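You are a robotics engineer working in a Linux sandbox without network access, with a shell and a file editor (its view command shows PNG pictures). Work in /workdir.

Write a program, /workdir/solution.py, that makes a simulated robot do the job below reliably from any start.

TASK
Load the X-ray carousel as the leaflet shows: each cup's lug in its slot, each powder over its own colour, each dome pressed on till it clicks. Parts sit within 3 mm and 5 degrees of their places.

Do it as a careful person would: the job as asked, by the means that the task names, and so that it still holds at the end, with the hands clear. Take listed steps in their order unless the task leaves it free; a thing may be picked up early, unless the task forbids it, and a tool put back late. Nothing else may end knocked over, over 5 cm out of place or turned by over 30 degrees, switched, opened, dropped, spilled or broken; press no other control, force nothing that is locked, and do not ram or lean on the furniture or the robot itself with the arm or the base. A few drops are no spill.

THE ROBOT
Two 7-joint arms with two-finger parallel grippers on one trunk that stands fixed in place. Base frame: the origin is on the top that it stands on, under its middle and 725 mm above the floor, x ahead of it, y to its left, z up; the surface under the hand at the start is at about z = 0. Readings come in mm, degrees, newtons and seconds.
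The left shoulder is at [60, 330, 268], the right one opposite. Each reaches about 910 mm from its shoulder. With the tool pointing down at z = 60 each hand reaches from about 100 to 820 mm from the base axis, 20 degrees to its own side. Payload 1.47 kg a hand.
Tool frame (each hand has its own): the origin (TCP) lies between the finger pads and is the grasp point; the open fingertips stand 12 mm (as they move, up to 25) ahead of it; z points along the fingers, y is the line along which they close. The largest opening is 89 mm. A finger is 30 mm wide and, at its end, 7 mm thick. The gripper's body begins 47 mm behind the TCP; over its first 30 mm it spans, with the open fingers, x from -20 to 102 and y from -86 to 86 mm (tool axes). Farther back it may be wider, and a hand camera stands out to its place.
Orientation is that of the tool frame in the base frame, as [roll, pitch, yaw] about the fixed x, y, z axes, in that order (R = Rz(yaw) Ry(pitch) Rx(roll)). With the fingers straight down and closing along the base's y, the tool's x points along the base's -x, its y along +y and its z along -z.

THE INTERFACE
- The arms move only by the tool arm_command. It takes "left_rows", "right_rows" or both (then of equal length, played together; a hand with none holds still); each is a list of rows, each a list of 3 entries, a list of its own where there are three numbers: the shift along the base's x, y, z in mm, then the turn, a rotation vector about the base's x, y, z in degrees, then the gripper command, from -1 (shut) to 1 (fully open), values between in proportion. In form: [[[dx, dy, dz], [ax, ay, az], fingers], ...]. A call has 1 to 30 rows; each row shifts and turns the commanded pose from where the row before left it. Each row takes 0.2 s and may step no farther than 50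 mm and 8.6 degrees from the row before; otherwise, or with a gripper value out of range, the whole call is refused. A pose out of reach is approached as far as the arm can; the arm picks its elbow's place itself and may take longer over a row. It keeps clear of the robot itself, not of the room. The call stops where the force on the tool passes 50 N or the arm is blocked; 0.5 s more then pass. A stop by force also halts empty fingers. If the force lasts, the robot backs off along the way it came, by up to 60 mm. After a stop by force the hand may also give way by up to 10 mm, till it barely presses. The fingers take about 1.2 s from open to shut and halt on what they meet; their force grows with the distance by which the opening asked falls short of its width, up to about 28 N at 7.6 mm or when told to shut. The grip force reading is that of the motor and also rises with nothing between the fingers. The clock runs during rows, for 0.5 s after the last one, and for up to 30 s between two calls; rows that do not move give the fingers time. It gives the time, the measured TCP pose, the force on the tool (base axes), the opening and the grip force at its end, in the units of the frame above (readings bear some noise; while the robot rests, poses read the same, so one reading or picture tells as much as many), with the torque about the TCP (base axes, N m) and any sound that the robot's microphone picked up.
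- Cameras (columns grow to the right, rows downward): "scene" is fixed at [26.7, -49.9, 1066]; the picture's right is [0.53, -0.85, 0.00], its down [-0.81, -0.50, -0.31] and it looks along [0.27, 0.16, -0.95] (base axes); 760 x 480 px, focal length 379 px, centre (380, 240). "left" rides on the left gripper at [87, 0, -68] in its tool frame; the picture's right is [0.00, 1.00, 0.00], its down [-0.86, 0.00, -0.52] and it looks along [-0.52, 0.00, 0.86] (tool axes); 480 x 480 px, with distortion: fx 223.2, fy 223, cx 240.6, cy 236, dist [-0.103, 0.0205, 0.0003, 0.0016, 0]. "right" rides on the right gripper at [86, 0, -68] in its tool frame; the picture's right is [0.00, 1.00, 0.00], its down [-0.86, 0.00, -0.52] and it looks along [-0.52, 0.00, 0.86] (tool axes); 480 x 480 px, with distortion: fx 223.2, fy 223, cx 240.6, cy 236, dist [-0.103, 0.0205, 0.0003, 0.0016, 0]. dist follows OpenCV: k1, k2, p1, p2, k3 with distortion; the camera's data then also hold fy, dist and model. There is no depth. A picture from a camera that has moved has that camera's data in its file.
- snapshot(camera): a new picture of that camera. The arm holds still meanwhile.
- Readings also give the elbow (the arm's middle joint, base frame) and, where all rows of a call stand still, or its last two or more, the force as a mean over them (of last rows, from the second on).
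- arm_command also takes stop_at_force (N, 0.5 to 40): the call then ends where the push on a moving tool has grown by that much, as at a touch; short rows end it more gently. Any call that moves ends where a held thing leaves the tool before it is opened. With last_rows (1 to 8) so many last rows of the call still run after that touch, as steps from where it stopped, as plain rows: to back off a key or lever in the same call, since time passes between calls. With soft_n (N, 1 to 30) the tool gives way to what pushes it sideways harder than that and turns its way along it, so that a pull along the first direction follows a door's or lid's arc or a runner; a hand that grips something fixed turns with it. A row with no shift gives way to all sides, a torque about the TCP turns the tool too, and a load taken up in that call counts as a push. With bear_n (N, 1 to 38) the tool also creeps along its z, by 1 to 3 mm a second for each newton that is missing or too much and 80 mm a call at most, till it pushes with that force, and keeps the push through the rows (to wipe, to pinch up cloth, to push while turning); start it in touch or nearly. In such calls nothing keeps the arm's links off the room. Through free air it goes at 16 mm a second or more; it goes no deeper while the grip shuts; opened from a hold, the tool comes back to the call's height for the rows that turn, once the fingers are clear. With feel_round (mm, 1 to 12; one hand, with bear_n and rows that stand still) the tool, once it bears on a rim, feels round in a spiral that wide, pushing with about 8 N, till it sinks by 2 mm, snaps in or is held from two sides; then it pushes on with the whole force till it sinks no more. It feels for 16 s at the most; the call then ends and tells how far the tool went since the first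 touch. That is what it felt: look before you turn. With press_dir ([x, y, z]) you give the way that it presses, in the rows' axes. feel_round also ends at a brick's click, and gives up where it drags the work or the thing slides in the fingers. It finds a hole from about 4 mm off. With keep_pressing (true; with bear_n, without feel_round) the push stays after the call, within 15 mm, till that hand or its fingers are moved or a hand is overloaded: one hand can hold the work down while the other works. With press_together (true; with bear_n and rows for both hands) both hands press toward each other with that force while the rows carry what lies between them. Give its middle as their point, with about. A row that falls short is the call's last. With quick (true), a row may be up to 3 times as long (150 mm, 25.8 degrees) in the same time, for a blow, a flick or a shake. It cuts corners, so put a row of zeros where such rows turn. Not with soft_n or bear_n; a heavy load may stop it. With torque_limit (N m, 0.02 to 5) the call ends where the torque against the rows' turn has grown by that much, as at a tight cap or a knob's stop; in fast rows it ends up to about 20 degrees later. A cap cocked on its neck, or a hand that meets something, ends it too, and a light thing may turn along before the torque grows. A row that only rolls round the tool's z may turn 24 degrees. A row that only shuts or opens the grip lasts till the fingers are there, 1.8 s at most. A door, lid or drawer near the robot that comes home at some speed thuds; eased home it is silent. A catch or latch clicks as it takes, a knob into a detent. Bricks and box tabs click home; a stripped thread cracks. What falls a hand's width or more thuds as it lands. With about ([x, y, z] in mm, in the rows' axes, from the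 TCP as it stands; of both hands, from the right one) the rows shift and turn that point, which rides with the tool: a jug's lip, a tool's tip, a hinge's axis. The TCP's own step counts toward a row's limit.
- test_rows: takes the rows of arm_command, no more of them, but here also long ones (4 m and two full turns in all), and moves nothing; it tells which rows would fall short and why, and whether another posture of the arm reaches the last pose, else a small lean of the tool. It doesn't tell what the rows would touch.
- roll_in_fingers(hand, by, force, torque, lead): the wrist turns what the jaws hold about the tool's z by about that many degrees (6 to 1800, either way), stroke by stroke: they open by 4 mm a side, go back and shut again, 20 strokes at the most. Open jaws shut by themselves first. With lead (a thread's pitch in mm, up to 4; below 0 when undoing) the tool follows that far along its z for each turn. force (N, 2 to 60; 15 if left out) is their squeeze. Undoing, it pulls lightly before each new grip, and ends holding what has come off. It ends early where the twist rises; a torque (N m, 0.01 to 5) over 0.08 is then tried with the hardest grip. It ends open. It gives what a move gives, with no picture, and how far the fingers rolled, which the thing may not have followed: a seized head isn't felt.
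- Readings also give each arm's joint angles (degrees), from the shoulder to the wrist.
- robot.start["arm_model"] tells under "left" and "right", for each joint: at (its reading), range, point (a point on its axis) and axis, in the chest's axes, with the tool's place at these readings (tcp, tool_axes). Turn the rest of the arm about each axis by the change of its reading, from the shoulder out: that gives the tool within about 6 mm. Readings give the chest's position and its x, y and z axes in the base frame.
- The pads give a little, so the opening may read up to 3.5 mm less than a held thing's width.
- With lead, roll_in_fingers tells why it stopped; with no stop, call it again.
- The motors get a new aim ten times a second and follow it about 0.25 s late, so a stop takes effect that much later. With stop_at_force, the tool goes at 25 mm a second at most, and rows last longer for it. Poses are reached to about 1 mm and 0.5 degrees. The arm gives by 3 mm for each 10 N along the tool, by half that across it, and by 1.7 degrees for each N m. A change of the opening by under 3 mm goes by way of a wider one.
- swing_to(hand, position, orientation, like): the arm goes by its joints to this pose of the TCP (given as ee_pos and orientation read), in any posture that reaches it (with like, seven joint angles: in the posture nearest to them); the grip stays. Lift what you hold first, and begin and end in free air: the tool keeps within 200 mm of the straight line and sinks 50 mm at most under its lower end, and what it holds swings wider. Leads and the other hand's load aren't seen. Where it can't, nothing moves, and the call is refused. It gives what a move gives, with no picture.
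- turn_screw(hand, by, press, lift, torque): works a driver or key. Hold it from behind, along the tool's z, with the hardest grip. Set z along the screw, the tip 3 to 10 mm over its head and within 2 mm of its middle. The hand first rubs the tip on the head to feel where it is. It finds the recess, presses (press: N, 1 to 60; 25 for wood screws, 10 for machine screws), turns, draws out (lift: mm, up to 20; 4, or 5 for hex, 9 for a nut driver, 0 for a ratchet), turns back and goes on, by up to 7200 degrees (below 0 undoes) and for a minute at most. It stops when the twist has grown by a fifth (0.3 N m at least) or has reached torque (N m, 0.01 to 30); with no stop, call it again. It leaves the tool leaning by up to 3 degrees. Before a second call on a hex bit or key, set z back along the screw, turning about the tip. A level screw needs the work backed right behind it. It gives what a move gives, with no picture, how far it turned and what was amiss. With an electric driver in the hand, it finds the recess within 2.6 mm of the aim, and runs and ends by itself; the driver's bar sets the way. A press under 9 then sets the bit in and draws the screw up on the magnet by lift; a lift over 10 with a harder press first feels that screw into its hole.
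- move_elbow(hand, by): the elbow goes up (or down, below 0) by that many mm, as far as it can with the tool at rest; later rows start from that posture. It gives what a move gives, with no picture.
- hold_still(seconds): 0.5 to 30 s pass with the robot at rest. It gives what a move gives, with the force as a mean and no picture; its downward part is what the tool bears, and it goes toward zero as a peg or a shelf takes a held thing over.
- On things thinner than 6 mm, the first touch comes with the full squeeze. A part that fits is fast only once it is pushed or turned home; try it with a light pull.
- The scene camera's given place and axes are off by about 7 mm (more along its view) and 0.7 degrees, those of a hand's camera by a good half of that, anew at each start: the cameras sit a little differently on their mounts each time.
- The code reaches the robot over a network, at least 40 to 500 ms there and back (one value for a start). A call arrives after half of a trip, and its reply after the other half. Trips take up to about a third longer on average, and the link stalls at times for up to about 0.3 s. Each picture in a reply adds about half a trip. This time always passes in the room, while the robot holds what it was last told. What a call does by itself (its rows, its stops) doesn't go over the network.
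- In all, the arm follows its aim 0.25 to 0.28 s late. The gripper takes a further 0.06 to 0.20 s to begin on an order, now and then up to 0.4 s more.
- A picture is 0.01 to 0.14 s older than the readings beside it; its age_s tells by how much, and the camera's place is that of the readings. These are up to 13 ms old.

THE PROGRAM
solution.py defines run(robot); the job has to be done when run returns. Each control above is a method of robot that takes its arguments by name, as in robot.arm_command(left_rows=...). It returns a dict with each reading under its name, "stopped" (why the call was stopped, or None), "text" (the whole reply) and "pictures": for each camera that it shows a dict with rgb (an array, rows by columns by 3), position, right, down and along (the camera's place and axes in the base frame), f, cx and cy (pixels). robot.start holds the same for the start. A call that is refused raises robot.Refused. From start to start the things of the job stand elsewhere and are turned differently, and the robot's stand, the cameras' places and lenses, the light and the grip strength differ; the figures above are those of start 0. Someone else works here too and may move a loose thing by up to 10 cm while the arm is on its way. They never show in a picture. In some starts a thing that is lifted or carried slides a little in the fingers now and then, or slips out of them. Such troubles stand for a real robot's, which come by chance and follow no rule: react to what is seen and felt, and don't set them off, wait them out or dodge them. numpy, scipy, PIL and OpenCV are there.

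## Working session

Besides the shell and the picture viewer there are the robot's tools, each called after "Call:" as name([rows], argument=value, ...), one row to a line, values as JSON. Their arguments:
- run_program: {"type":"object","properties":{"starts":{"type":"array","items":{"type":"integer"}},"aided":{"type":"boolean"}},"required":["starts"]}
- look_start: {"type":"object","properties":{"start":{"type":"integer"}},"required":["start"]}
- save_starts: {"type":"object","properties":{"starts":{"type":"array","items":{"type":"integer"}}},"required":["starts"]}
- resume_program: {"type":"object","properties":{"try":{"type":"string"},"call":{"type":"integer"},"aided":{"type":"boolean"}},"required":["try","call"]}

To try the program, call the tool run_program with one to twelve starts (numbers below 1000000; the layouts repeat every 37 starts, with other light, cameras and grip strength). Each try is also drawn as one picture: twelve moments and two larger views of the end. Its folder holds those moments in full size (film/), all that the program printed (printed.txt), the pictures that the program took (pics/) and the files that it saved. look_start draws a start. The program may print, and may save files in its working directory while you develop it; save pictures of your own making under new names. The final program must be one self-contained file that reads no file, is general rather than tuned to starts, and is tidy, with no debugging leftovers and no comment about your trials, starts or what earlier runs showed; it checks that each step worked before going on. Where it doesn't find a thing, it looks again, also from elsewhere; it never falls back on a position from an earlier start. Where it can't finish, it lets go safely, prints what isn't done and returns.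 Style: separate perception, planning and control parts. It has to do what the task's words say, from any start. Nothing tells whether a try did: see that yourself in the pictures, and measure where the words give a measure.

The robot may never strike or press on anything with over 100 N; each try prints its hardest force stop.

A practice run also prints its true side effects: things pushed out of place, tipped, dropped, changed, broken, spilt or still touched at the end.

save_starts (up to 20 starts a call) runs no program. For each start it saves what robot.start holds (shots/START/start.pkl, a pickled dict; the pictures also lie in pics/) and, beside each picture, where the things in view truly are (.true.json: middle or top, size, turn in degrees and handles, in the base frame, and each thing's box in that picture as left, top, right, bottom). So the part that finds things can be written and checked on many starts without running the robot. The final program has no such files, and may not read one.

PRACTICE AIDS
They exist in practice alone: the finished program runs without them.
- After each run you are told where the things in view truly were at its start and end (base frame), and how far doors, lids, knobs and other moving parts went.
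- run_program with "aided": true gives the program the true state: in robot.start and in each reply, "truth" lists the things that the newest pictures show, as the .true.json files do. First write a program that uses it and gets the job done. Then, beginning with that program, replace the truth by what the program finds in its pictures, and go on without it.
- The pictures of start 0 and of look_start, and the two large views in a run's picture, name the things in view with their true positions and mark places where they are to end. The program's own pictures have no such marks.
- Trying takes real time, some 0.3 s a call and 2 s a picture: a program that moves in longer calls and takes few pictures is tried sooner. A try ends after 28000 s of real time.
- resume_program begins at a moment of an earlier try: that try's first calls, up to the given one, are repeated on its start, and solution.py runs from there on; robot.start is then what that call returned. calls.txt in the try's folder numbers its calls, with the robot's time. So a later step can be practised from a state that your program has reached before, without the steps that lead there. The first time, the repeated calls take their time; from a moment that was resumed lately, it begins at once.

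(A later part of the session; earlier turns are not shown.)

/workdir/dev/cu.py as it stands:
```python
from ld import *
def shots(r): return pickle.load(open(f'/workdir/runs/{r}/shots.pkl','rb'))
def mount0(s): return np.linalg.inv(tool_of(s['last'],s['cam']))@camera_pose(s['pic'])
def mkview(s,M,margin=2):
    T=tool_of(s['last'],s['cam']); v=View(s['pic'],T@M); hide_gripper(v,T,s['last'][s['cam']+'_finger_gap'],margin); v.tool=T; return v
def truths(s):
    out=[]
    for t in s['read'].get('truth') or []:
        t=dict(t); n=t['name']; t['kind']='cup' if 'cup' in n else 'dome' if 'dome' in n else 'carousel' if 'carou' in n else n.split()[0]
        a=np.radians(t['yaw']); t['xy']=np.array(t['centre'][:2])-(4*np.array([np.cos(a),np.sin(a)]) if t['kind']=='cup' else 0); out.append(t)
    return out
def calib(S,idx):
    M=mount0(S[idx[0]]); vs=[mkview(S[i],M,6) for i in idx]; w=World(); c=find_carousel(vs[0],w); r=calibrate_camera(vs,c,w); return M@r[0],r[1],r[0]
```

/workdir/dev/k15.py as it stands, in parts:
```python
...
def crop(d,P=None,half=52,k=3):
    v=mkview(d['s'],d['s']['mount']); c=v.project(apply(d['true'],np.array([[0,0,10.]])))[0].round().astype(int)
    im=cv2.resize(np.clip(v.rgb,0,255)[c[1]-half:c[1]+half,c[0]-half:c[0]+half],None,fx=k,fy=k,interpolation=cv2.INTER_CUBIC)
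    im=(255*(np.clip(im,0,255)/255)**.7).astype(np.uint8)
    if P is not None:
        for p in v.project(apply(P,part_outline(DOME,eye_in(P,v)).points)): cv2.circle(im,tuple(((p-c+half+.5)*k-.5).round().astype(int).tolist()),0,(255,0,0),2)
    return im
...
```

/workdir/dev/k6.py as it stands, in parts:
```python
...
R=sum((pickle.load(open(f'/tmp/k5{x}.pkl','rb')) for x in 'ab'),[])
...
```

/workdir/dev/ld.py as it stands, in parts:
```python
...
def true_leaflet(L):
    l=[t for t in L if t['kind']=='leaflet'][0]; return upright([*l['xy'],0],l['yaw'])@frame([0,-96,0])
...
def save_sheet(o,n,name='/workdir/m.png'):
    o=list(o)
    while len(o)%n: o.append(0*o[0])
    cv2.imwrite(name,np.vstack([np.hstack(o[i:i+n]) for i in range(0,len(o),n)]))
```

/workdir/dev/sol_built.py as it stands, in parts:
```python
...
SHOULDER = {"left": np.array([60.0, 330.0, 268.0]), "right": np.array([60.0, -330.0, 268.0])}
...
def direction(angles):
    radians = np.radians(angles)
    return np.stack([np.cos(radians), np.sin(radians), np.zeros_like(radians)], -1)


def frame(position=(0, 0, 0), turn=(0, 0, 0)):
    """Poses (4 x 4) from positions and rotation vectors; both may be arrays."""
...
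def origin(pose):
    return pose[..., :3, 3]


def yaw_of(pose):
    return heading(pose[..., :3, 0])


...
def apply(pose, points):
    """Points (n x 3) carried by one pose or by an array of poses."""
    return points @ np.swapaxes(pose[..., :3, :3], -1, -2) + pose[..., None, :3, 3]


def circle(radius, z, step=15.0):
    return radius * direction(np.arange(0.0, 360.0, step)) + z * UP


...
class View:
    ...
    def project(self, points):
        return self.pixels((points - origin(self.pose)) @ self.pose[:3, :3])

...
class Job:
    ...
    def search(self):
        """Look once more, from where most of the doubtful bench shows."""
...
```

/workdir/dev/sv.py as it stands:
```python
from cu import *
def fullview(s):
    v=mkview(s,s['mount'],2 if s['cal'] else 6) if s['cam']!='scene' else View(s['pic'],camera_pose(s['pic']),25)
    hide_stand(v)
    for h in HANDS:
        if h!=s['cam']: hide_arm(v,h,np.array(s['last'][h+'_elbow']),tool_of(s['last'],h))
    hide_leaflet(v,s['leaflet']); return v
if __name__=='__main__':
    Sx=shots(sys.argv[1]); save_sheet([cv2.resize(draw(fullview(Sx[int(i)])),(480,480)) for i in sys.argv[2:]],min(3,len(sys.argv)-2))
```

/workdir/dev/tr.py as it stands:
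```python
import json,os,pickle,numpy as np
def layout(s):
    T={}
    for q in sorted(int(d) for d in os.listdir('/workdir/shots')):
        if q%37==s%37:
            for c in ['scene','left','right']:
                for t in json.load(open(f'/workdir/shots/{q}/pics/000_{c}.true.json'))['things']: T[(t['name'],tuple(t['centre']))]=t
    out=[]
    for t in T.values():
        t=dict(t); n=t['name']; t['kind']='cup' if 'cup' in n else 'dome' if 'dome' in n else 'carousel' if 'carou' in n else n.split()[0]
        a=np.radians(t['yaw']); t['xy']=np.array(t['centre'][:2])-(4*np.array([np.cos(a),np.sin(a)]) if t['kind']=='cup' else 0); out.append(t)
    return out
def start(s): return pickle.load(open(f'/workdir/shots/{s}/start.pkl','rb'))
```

```bash
cd /workdir && for r in 264 278 287; do echo == $r; grep -n -E "INJECT|FALLEN 3|SETBACK|LYING|^search|^seek" runs/028_start$r/log.txt | sed -E 's/ +/ /g; s/yaw \S+ tilt \S+//' | cut -c1-130 | awk '/search/{s=s"s";next}{if(s)print s; s="";print}' | head -48; done
```

```text
== 264
89:SETBACK in reach_for a cup is not where it was seen
127:INJECT edge
146:seek_lost left
157:FALLEN 3 red [223.6 71.1 15. ]  90 score 0.73 [([223.0, 72.0, 15.0], 90)]
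187:FALLEN 3 red [225.9 79.4 7. ]  0 score 0.83 [([226.0, 80.0, 7.0], 0)]
221:INJECT edge
244:FALLEN 3 blue [254.2 24.6 15. ]  90 score 0.79 [([253.0, 25.0, 15.0], 90)]
245:INJECT head
265:seek_lost left
274:LYING 3 blue powder [375.5 214.1 24.6]  score 0.03 | TRUE sample cup err [ 23. -25. 12.6] yaw 82.0 tilt 0
284:INJECT edge
309:SETBACK in reach_for a yellow powder is not where it was seen
323:INJECT edge
360:SETBACK in travel the left hand has no free way
365:seek_lost left
383:SETBACK in travel the left hand has no free way
387:seek_lost left
411:FALLEN 3 green [203.3 97.3 15. ]  90 score 0.81 [([203.0, 98.0, 15.0], 90)]
475:FALLEN 3 green [204.1 -45. 7. ]  0 score 0.54 [([204.0, -45.0, 7.0], 0)]
510:SETBACK in reach_for a yellow powder is not where it was seen
515:seek_lost left
526:FALLEN 3 yellow [328.5 -76. 15. ]  90 score 0.67 [([327.0, -75.0, 15.0], 90)]
553:FALLEN 3 yellow [320.1 -72.7 7. ]  0 score 0.79 [([320.0, -73.0, 7.0], 0)]
578:seek_lost left
588:FALLEN 3 blue [277.1 18.8 7. ]  180 score -0.87 [([278.0, 26.0, 7.0], 180)]
595:LYING 3 blue powder [342.6 149.5 42.3]  score 0.03 | TRUE red powder sample err [ 3.6 15.5 13.3] yaw -35.0 tilt 0
s
603:seek_lost right
621:FALLEN 3 blue [276.6 31.8 7. ]  180 score -0.77 [([278.0, 26.0, 7.0], 180)]
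629:LYING 3 blue powder [356.9 157.3 34. ]  score 0.01 | TRUE red powder sample err [17.9 23.3 5. ] yaw -35.0 tilt 0
s
636:seek_lost right
645:FALLEN 3 blue [284.1 45.3 7. ]  180 score -1.00 [([278.0, 26.0, 7.0], 180)]
652:LYING 3 blue powder [356.3 159.4 31.9]  score 0.01 | TRUE red powder sample err [17.3 25.4 2.9] yaw -35.0 tilt 0
s
658:seek_lost right
667:FALLEN 3 blue [285.6 45.3 7. ]  180 score -1.00 [([278.0, 26.0, 7.0], 180)]
676:LYING 3 blue powder [355.5 160.7 34. ]  score 0.03 | TRUE red powder sample err [16.5 26.7 5. ] yaw -35.0 tilt 0
s
684:seek_lost right
693:FALLEN 3 blue [282.6 45.3 7. ]  180 score -1.14 [([278.0, 26.0, 7.0], 180)]
702:LYING 3 blue powder [355.3 159.1 33.1]  score 0.02 | TRUE red powder sample err [16.3 25.1 4.1] yaw -35.0 tilt 0
s
709:seek_lost left
720:FALLEN 3 blue [278.6 45.3 7. ]  180 score -1.32 [([278.0, 26.0, 7.0], 180)]
727:LYING 3 blue powder [339.5 148.9 43. ]  score 0.05 | TRUE red powder sample err [ 0.5 14.9 14. ] yaw -35.0 tilt 0
s
733:seek_lost left
== 278
119:INJECT edge
138:seek_lost left
148:FALLEN 3 green [297.9 -3.7 15. ]  90 score 0.80 [([298.0, -3.0, 15.0], 90)]
175:FALLEN 3 green [300.6 29.8 7. ]  0 score 0.83 [([300.0, 30.0, 7.0], 0)]
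208:INJECT edge
231:FALLEN 3 blue [302.9 25. 15. ]  90 score 0.76 [([302.0, 25.0, 15.0], 90)]
232:INJECT head
251:seek_lost left
281:INJECT edge
306:SETBACK in reach_for a red powder is not where it was seen
319:SETBACK in travel stopped in row 22 (right hand): the arm was blocked (forearm on something outside)
320:INJECT none
346:seek_lost right
356:FALLEN 3 blue [311.2 35.9 7. ]  180 score -0.77 [([307.0, 29.0, 7.0], 180)]
364:LYING 3 blue powder [317. 219.2 36.8]  score 0.02 | TRUE yellow powder sample err [ 18. -10.8 7.8] yaw 7.0 tilt 0
s
370:seek_lost right
379:FALLEN 3 blue [306.5 27.2 7. ]  180 score 0.04 [([307.0, 29.0, 7.0], 180)]
388:LYING 3 blue powder [317.5 218.2 36.1]  score 0.03 | TRUE yellow powder sample err [ 18.5 -11.8 7.1] yaw 7.0 tilt 0
s
395:seek_lost right
404:FALLEN 3 blue [308.2 21.6 7. ]  180 score -0.66 [([307.0, 29.0, 7.0], 180)]
412:LYING 3 blue powder [322.1 215.7 35. ]  score 0.01 | TRUE yellow powder sample err [ 23.1 -14.3 6. ] yaw 7.0 tilt 0
425:seek_lost right
434:FALLEN 3 blue [309.5 21.8 7. ]  180 score -0.70 [([307.0, 29.0, 7.0], 180)]
442:LYING 3 blue powder [319. 217.9 37. ]  score 0.04 | TRUE yellow powder sample err [ 20. -12.1 8. ] yaw 7.0 tilt 0
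s
448:seek_lost right
457:FALLEN 3 blue [305.9 31.9 7. ]  180 score -0.32 [([307.0, 29.0, 7.0], 180)]
466:LYING 3 blue powder [317.1 218.1 36.2]  score 0.03 | TRUE yellow powder sample err [ 18.1 -11.9 7.2] yaw 7.0 tilt 0
s
473:seek_lost right
482:FALLEN 3 blue [307.1 26.3 7. ]  180 score -0.12 [([307.0, 29.0, 7.0], 180)]
490:LYING 3 blue powder [318.5 217.1 34.8]  score 0.00 | TRUE yellow powder sample err [ 19.5 -12.9 5.8] yaw 7.0 tilt 0
s
496:seek_lost right
505:FALLEN 3 blue [309.2 19.5 7. ]  180 score -0.77 [([307.0, 29.0, 7.0], 180)]
513:LYING 3 blue powder [370.3 175.8 25.2]  score 0.01 | TRUE sample cup err [ 7.7 31.6 13.2] yaw -53.0 tilt 0
s
521:seek_lost left
530:FALLEN 3 blue [306.1 29.5 7. ]  180 score 0.13 [([307.0, 29.0, 7.0], 180)]
s
544:seek_lost left
553:FALLEN 3 blue [310.7 41.8 7. ]  180 score -1.25 [([307.0, 29.0, 7.0], 180)]
561:LYING 3 blue powder [325.5 216.4 31.8]  score 0.02 | TRUE yellow powder sample err [ 26.5 -13.6 2.8] yaw 7.0 tilt 0
s
567:seek_lost left
577:FALLEN 3 blue [312.6 43.4 7. ]  180 score -1.23 [([307.0, 29.0, 7.0], 180)]
== 287
76:SETBACK in travel stopped in row 9 (left hand): the held thing left the tool
82:seek_lost left
91:LYING 3 cup [290.2 -2.6 34.5]  score 0.18 | TRUE sample cup err [ 6.1 8.9 22.5] yaw 61.0 tilt 0
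122:SETBACK in reach_for a cup is not where it was seen
162:INJECT edge
181:seek_lost left
192:FALLEN 3 yellow [276.3 148.3 15. ]  90 score 0.68 [([276.0, 149.0, 15.0], 90)]
221:FALLEN 3 yellow [300.2 131.1 7. ]  0 score 0.79 [([300.0, 131.0, 7.0], 0)]
255:INJECT edge
262:SETBACK in rest stopped in row 6 (left hand): the held thing left the tool
268:seek_lost left
279:FALLEN 3 blue [ 393.3 -257.3 7. ]  0 score 0.84 [([393.0, -257.0, 7.0], 0)]
314:INJECT edge
338:SETBACK in reach_for a red powder is not where it was seen
361:INJECT edge
384:FALLEN 3 green [ 377.2 -349.2 15. ]  90 score 0.75 [([377.0, -349.0, 15.0], 90)]
385:INJECT head
405:seek_lost right
414:FALLEN 3 green [ 410.5 -217. 7. ]  0 score 0.76 [([411.0, -217.0, 7.0], 0)]
444:SETBACK in reach_for a red powder is not where it was seen
448:seek_lost right
458:FALLEN 3 red [394.7 23.5 15. ]  90 score 0.72 [([395.0, 24.0, 15.0], 90)]
486:FALLEN 3 red [405.1 13.8 7. ]  0 score 0.84 [([405.0, 14.0, 7.0], 0)]
```

```bash
cd /workdir && sed -n '310,326p' runs/028_start278/log.txt | cut -c1-230; echo; sed -n '345,384p;462,476p' runs/028_start264/log.txt | sed -E 's/ +/ /g' | cut -c1-200 | awk '!/TEST/||++n<4'; cat > dev/q3.py <<'E'
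from sv import *
o=[]
for r in ('028_start278','028_start264'):
  S=shots(r); n=0
  for i,s in enumerate(S):
    t=[t for t in s['read']['truth'] if 'blue p' in t['name'] and t['tilt']>170]
    if not t or 'follow_trace' not in s['tag'] or n>=6: continue
    v=fullview(s); t=t[0]; n+=1; P=frame([*t['centre'][:2],14],[180,0,0])
    o.append(crop(v,v.project(np.array([t['centre']]))[0],40,240,[(apply(P,circle(15,8.4)),(0,0,255))],str(i)))
save_sheet(o,6)
E
cd dev; python3 q3.py
```

```text
FALLEN 1 red [ 328.6 -200.    15. ] yaw -45.0 tilt 90.0 90 score 0.78 [([328.0, -199.0, 15.0], 90)]
reach_for =========== right yellow powder [105.8 -90.6   0. ] yaw 0.0 tilt 0.0 real 438 | d[164,263]e2s9 d[384,540]e2s9 d[397,-38]e1s9 d[434,-160]e1s9 yp[106,-91]e4s8 yp[133,-87]e4s3 c[305,32]e1s5
calibrate right
  calibrate -> [ 83.    3.1 -69.8] [331.  187.2   0. ] yaw -52.7 tilt 0.0
   #257 t564.4 arm_c r n11  [121.1 -90.6 112.3] [179.9  11.9   0. ] F [-0.2  1.1 -1.4] gap 43.3 J [ 72 -32  -5 166  11  51  61]   
   #258 snap 51 right
   #260 t568.4 arm_c r n3  [120.9 -89.2 112.4] [179.9  11.9   0. ] F [0.3 0.3 0.2] gap 43.3 J [ 72 -32  -5 166  11  51  61]   
  reach_for -> yellow cost 67 [105.2 -89.1   0. ] yaw 0.0 tilt 0.0 tool [244.9  79.5  33.9 -79.5  12. ] | TRUE yellow powder sample err [-0.8 -0.1  0. ] yaw 30.0 tilt 0
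   #262 t575.4 arm_c r n24  [ 180.5 -113.4   91.4] [178.1 -38.3 130.1] F [0.3 0.4 1.1] gap 43.7 J [ 82 -50 -69 176 -14  37 -91] STOP stopped in row 22 (right hand): the arm was blocked (forearm on something outside); the co  
SETBACK in travel stopped in row 22 (right hand): the arm was blocked (forearm on something outside)
INJECT none
reach_for =========== right yellow powder [105.2 -89.1   0. ] yaw 0.0 tilt 0.0 real 449 | d[164,263]e2s9 d[384,540]e2s9 d[397,-38]e1s9 d[434,-160]e1s9 yp[105,-89]e1s8 c[305,32]e1s5
calibrate right
  calibrate -> [ 83.    3.1 -69.8] [331.  187.2   0. ] yaw -52.7 tilt 0.0
   #264 t579.5 arm_c r n11  [121.6 -89.1 111.7] [-179.9  -11.6  179.9] F [0.8 0.5 0. ] gap 42.9 J [108 -42 -46 165 -22  53 -93]   
   #265 t581.3 move_ r n0  [121.3 -88.9 112.5] [-179.9  -11.6  179.9] F [-1.3  0.4 -0.5] gap 43.6 J [  74  -32   -7  166    9   51 -118]   
   #266 snap 52 right

 #279 t557.5 move_ l n0 [219.9 67.7 89.9] [180. 0. -58.7] F [-0.7 -0.1 -0.1] gap 88.9 J [ 89 12 -35 130 -170 -41 169] 
 #280 snap 53 left
FALLEN 1 green [203. 96.9 15. ] yaw -73.0 tilt 90.0 90 score 0.88 [([203.0, 98.0, 15.0], 90)]
 #281 TEST left hand would fall short: row 10, 11, 12, 13, 14, 15, 16 (row 10: the arm would meet the robot's body; short by 2.0 mm and 5.0 degrees; another posture of the arm reaches the last pose)
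 #282 TEST left hand would fall short: row 10, 11, 12, 13, 14, 15, 16 (row 10: the arm would meet the robot's body; short by 4.0 mm and 5.0 degrees; another posture of the arm reaches the last pose)
 #283 TEST left hand would fall short: row 10, 11, 12, 13, 14, 15, 16 (row 10: the arm would meet the robot's body; short by 2.0 mm and 8.0 degrees; another posture of the arm reaches the last pose)
SETBACK in travel the left hand has no free way
recover left
 #293 t564.7 arm_c l n3 [219.1 68.7 104.6] [-180. 0.1 -58.6] F [-0.4 -0.4 -0.7] gap 88.9 J [ 91 10 -36 129 -172 -43 171] 
 #294 snap 54 left
FALLEN 1 green [202.7 96.9 15. ] yaw -73.0 tilt 90.0 90 score 0.87 [([203.0, 98.0, 15.0], 90)]
seek_lost left
calibrate left
 calibrate -> [ 85.7 -0.2 -67.8] [345. 186.4 0. ] yaw -97.5 tilt 0.0
SETBACK in travel the left hand has no free way
recover left
 #392 t663.5 arm_c l n16 [187.6 131.7 150. ] [179.8 -0.1 18. ] F [-0.6 -0.1 -0.2] gap 88.8 J [ 131 74 -116 151 -120 -88 175] 
 #393 t664.6 move_ l n0 [187.6 131.6 149.9] [179.8 -0.1 18. ] F [-0.8 0.1 0. ] gap 88.8 J [ 131 74 -116 151 -120 -88 175] 
 #394 snap 62 left
FALLEN 3 green [204.1 -45. 7. ] yaw 6.0 tilt 0.0 0 score 0.54 [([204.0, -45.0, 7.0], 0)]
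reach_for =========== left green powder [204.3 -45.3 0. ] yaw 0.0 tilt 0.0 real 527 | d[366,637]e17s9 d[353,461]e8s9 d[435,2]e12s9 d[267,-160]e1s9 c[661,751]e32s2 c[278,28]e2s6 gp[204,-45]e1s9
```

View /workdir/m.png

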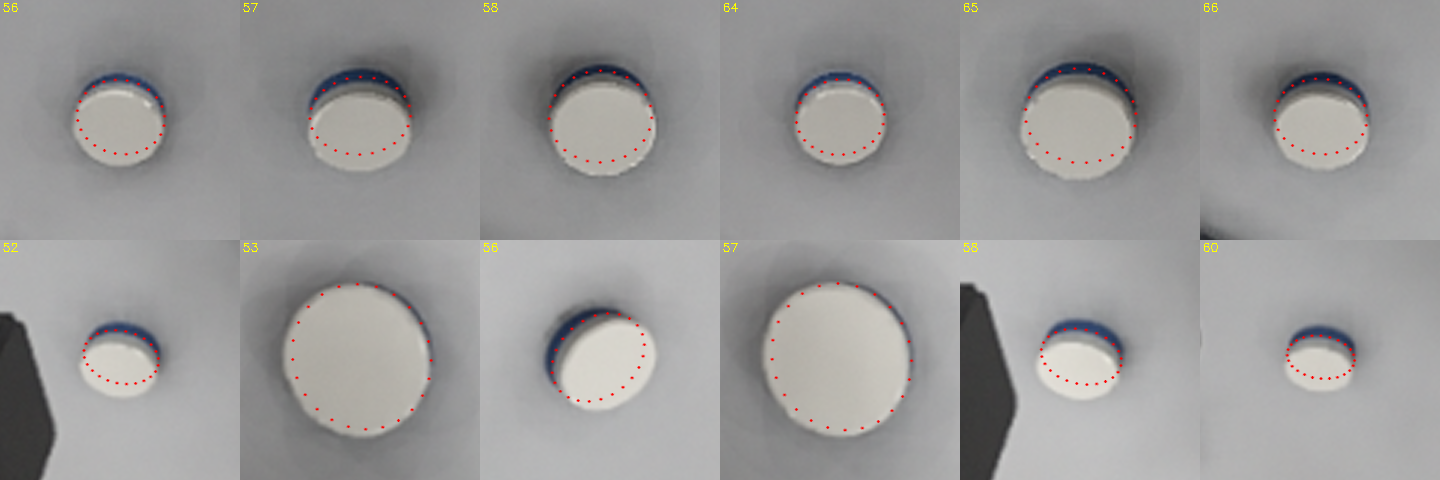

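```bash
cd /workdir && cat > dev/q8.py <<'E'
from ld import *
import re
def arr(s): return np.array([float(x) for x in s.split()])
out=[]
for f in sorted(sum([glob.glob(f'/workdir/runs/{a}_*/log.txt') for a in sys.argv[1:]],[])):
    s=int(f.split('start')[1].split('/')[0]); L=layout(s%37); lf=true_leaflet(L)
    yaw=round(yaw_of(lf)/45)*45; n=direction(np.float64(yaw)); b=[t for t in L if t['kind']=='box']
    wall=(np.r_[b[0]['xy'],0]@n+1295) if b else max(origin(lf)@n+800,SHOULDER['right']@n+190)
    best=(999,); stray=0
    for i,l in enumerate(open(f)):
        m=re.search(r'(arm_c|move_|swing) (\w) .*J \[([^\]]*)\]',l)
        if m and m.group(2)=='r':
            J=arr(m.group(3)); R=Rotation.from_euler('ZYZ',J[:3],degrees=True).as_matrix()
            P=SHOULDER['right']+np.array([[0,0,291],[57,0,291]])@R.T
            best=min(best,(round(wall-(P@n).max()-58),i,J[:4].astype(int).tolist()))
    out.append((best,f.split('/')[3][:3],s,s%37,bool(b),round(wall-SHOULDER['right']@n)))
for o in sorted(out)[:14]: print(o)
E
cd dev; python3 q8.py 01[5-9] 02[0-8]
```

```text
((-82, 453, [43, -50, 22, 164]), '025', 277, 18, False, 198)
((-71, 261, [31, -46, -15, 141]), '019', 170, 22, False, 190)
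((-63, 358, [26, -45, -11, 141]), '017', 170, 22, False, 190)
((-59, 139, [61, -52, -27, 141]), '025', 275, 16, False, 219)
((-52, 309, [45, -47, -16, 141]), '016', 127, 16, False, 219)
((-48, 2, [20, -45, -7, 142]), '024', 252, 30, False, 197)
((-41, 2, [19, -44, -6, 142]), '016', 129, 18, False, 198)
((-38, 2, [12, -44, -2, 141]), '018', 170, 22, False, 190)
((-37, 2, [19, -42, 1, 130]), '017', 178, 30, False, 197)
((-35, 2, [14, -44, -3, 142]), '025', 289, 30, False, 197)
((-7, 323, [2, -44, 6, 142]), '017', 166, 18, False, 198)
((-3, 2, [18, -44, -5, 142]), '017', 180, 32, False, 235)
((5, 2, [-4, -45, 9, 142]), '018', 166, 18, False, 198)
((5, 2, [-4, -45, 9, 142]), '019', 166, 18, False, 198)
```

```bash
cd /workdir; ls; ls dev src; wc -l src/*.py; cat dev/mk.sh
```

```text
__pycache__
dev
m.png
m2.png
m3.png
pics
runs
shots
solution.py
src
src_v1
src_v2
src_v3
src_v4
src_v5
start0
dev:
M3.npy
M5.npy
a.txt
b.txt
calR.npy
cu.py
cv0.py
dr.py
drop.py
e1.py
e2.py
e3.py
e4.py
e5.py
e6.py
ed.py
exp1.py
final_v1.py
g1.py
g2.py
g3.py
g4.py
g5.py
g6.py
g7.py
h1.py
h2.py
h3.py
h4.py
h5.py
held.pkl
hooks.py
hover.pkl
ins.py
k1.py
k10.py
k11.py
k12.py
k13.py
k14.py
k15.py
k16.py
k17.py
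k18.py
k19.py
k2.py
k20.py
k3.py
k4.py
k5.py
k6.py
k7.py
k8.py
k9.py
ld.py
lint.py
mk.sh
p1.py
p2.py
p3.py
p4.py
p5.py
p6.py
probe.py
q1.py
q2.py
q3.py
q4.py
q5.py
q6.py
q7.py
q8.py
r1.py
r2.py
r3.py
r4.py
sheet.py
short.py
sl.py
sol_built.py
st.sh
sv.py
t1.py
t10.py
t11.py
t12.py
t13.py
t2.py
t2b.py
t3.py
t4.py
t4b.py
t5.py
t5a.py
t6.py
t7.py
t8.py
t9.py
tip.py
tr.py
v.sh
x.py
x2.py
xlib.py

src:
1_geometry.py
2_view.py
3_find.py
4_watch.py
5_plan.py
6_choose.py
7_control.py
8_job.py
   232 src/1_geometry.py
   377 src/2_view.py
   258 src/3_find.py
   270 src/4_watch.py
   239 src/5_plan.py
   206 src/6_choose.py
   122 src/7_control.py
   440 src/8_job.py
  2144 total
#!/bin/bash
cd /workdir; cat src/[1-8]_*.py > solution.py; [ "$1" = final ] || cat dev/hooks.py $1 >> solution.py; python3 -m py_compile solution.py; wc -l solution.py
python3 dev/lint.py
```

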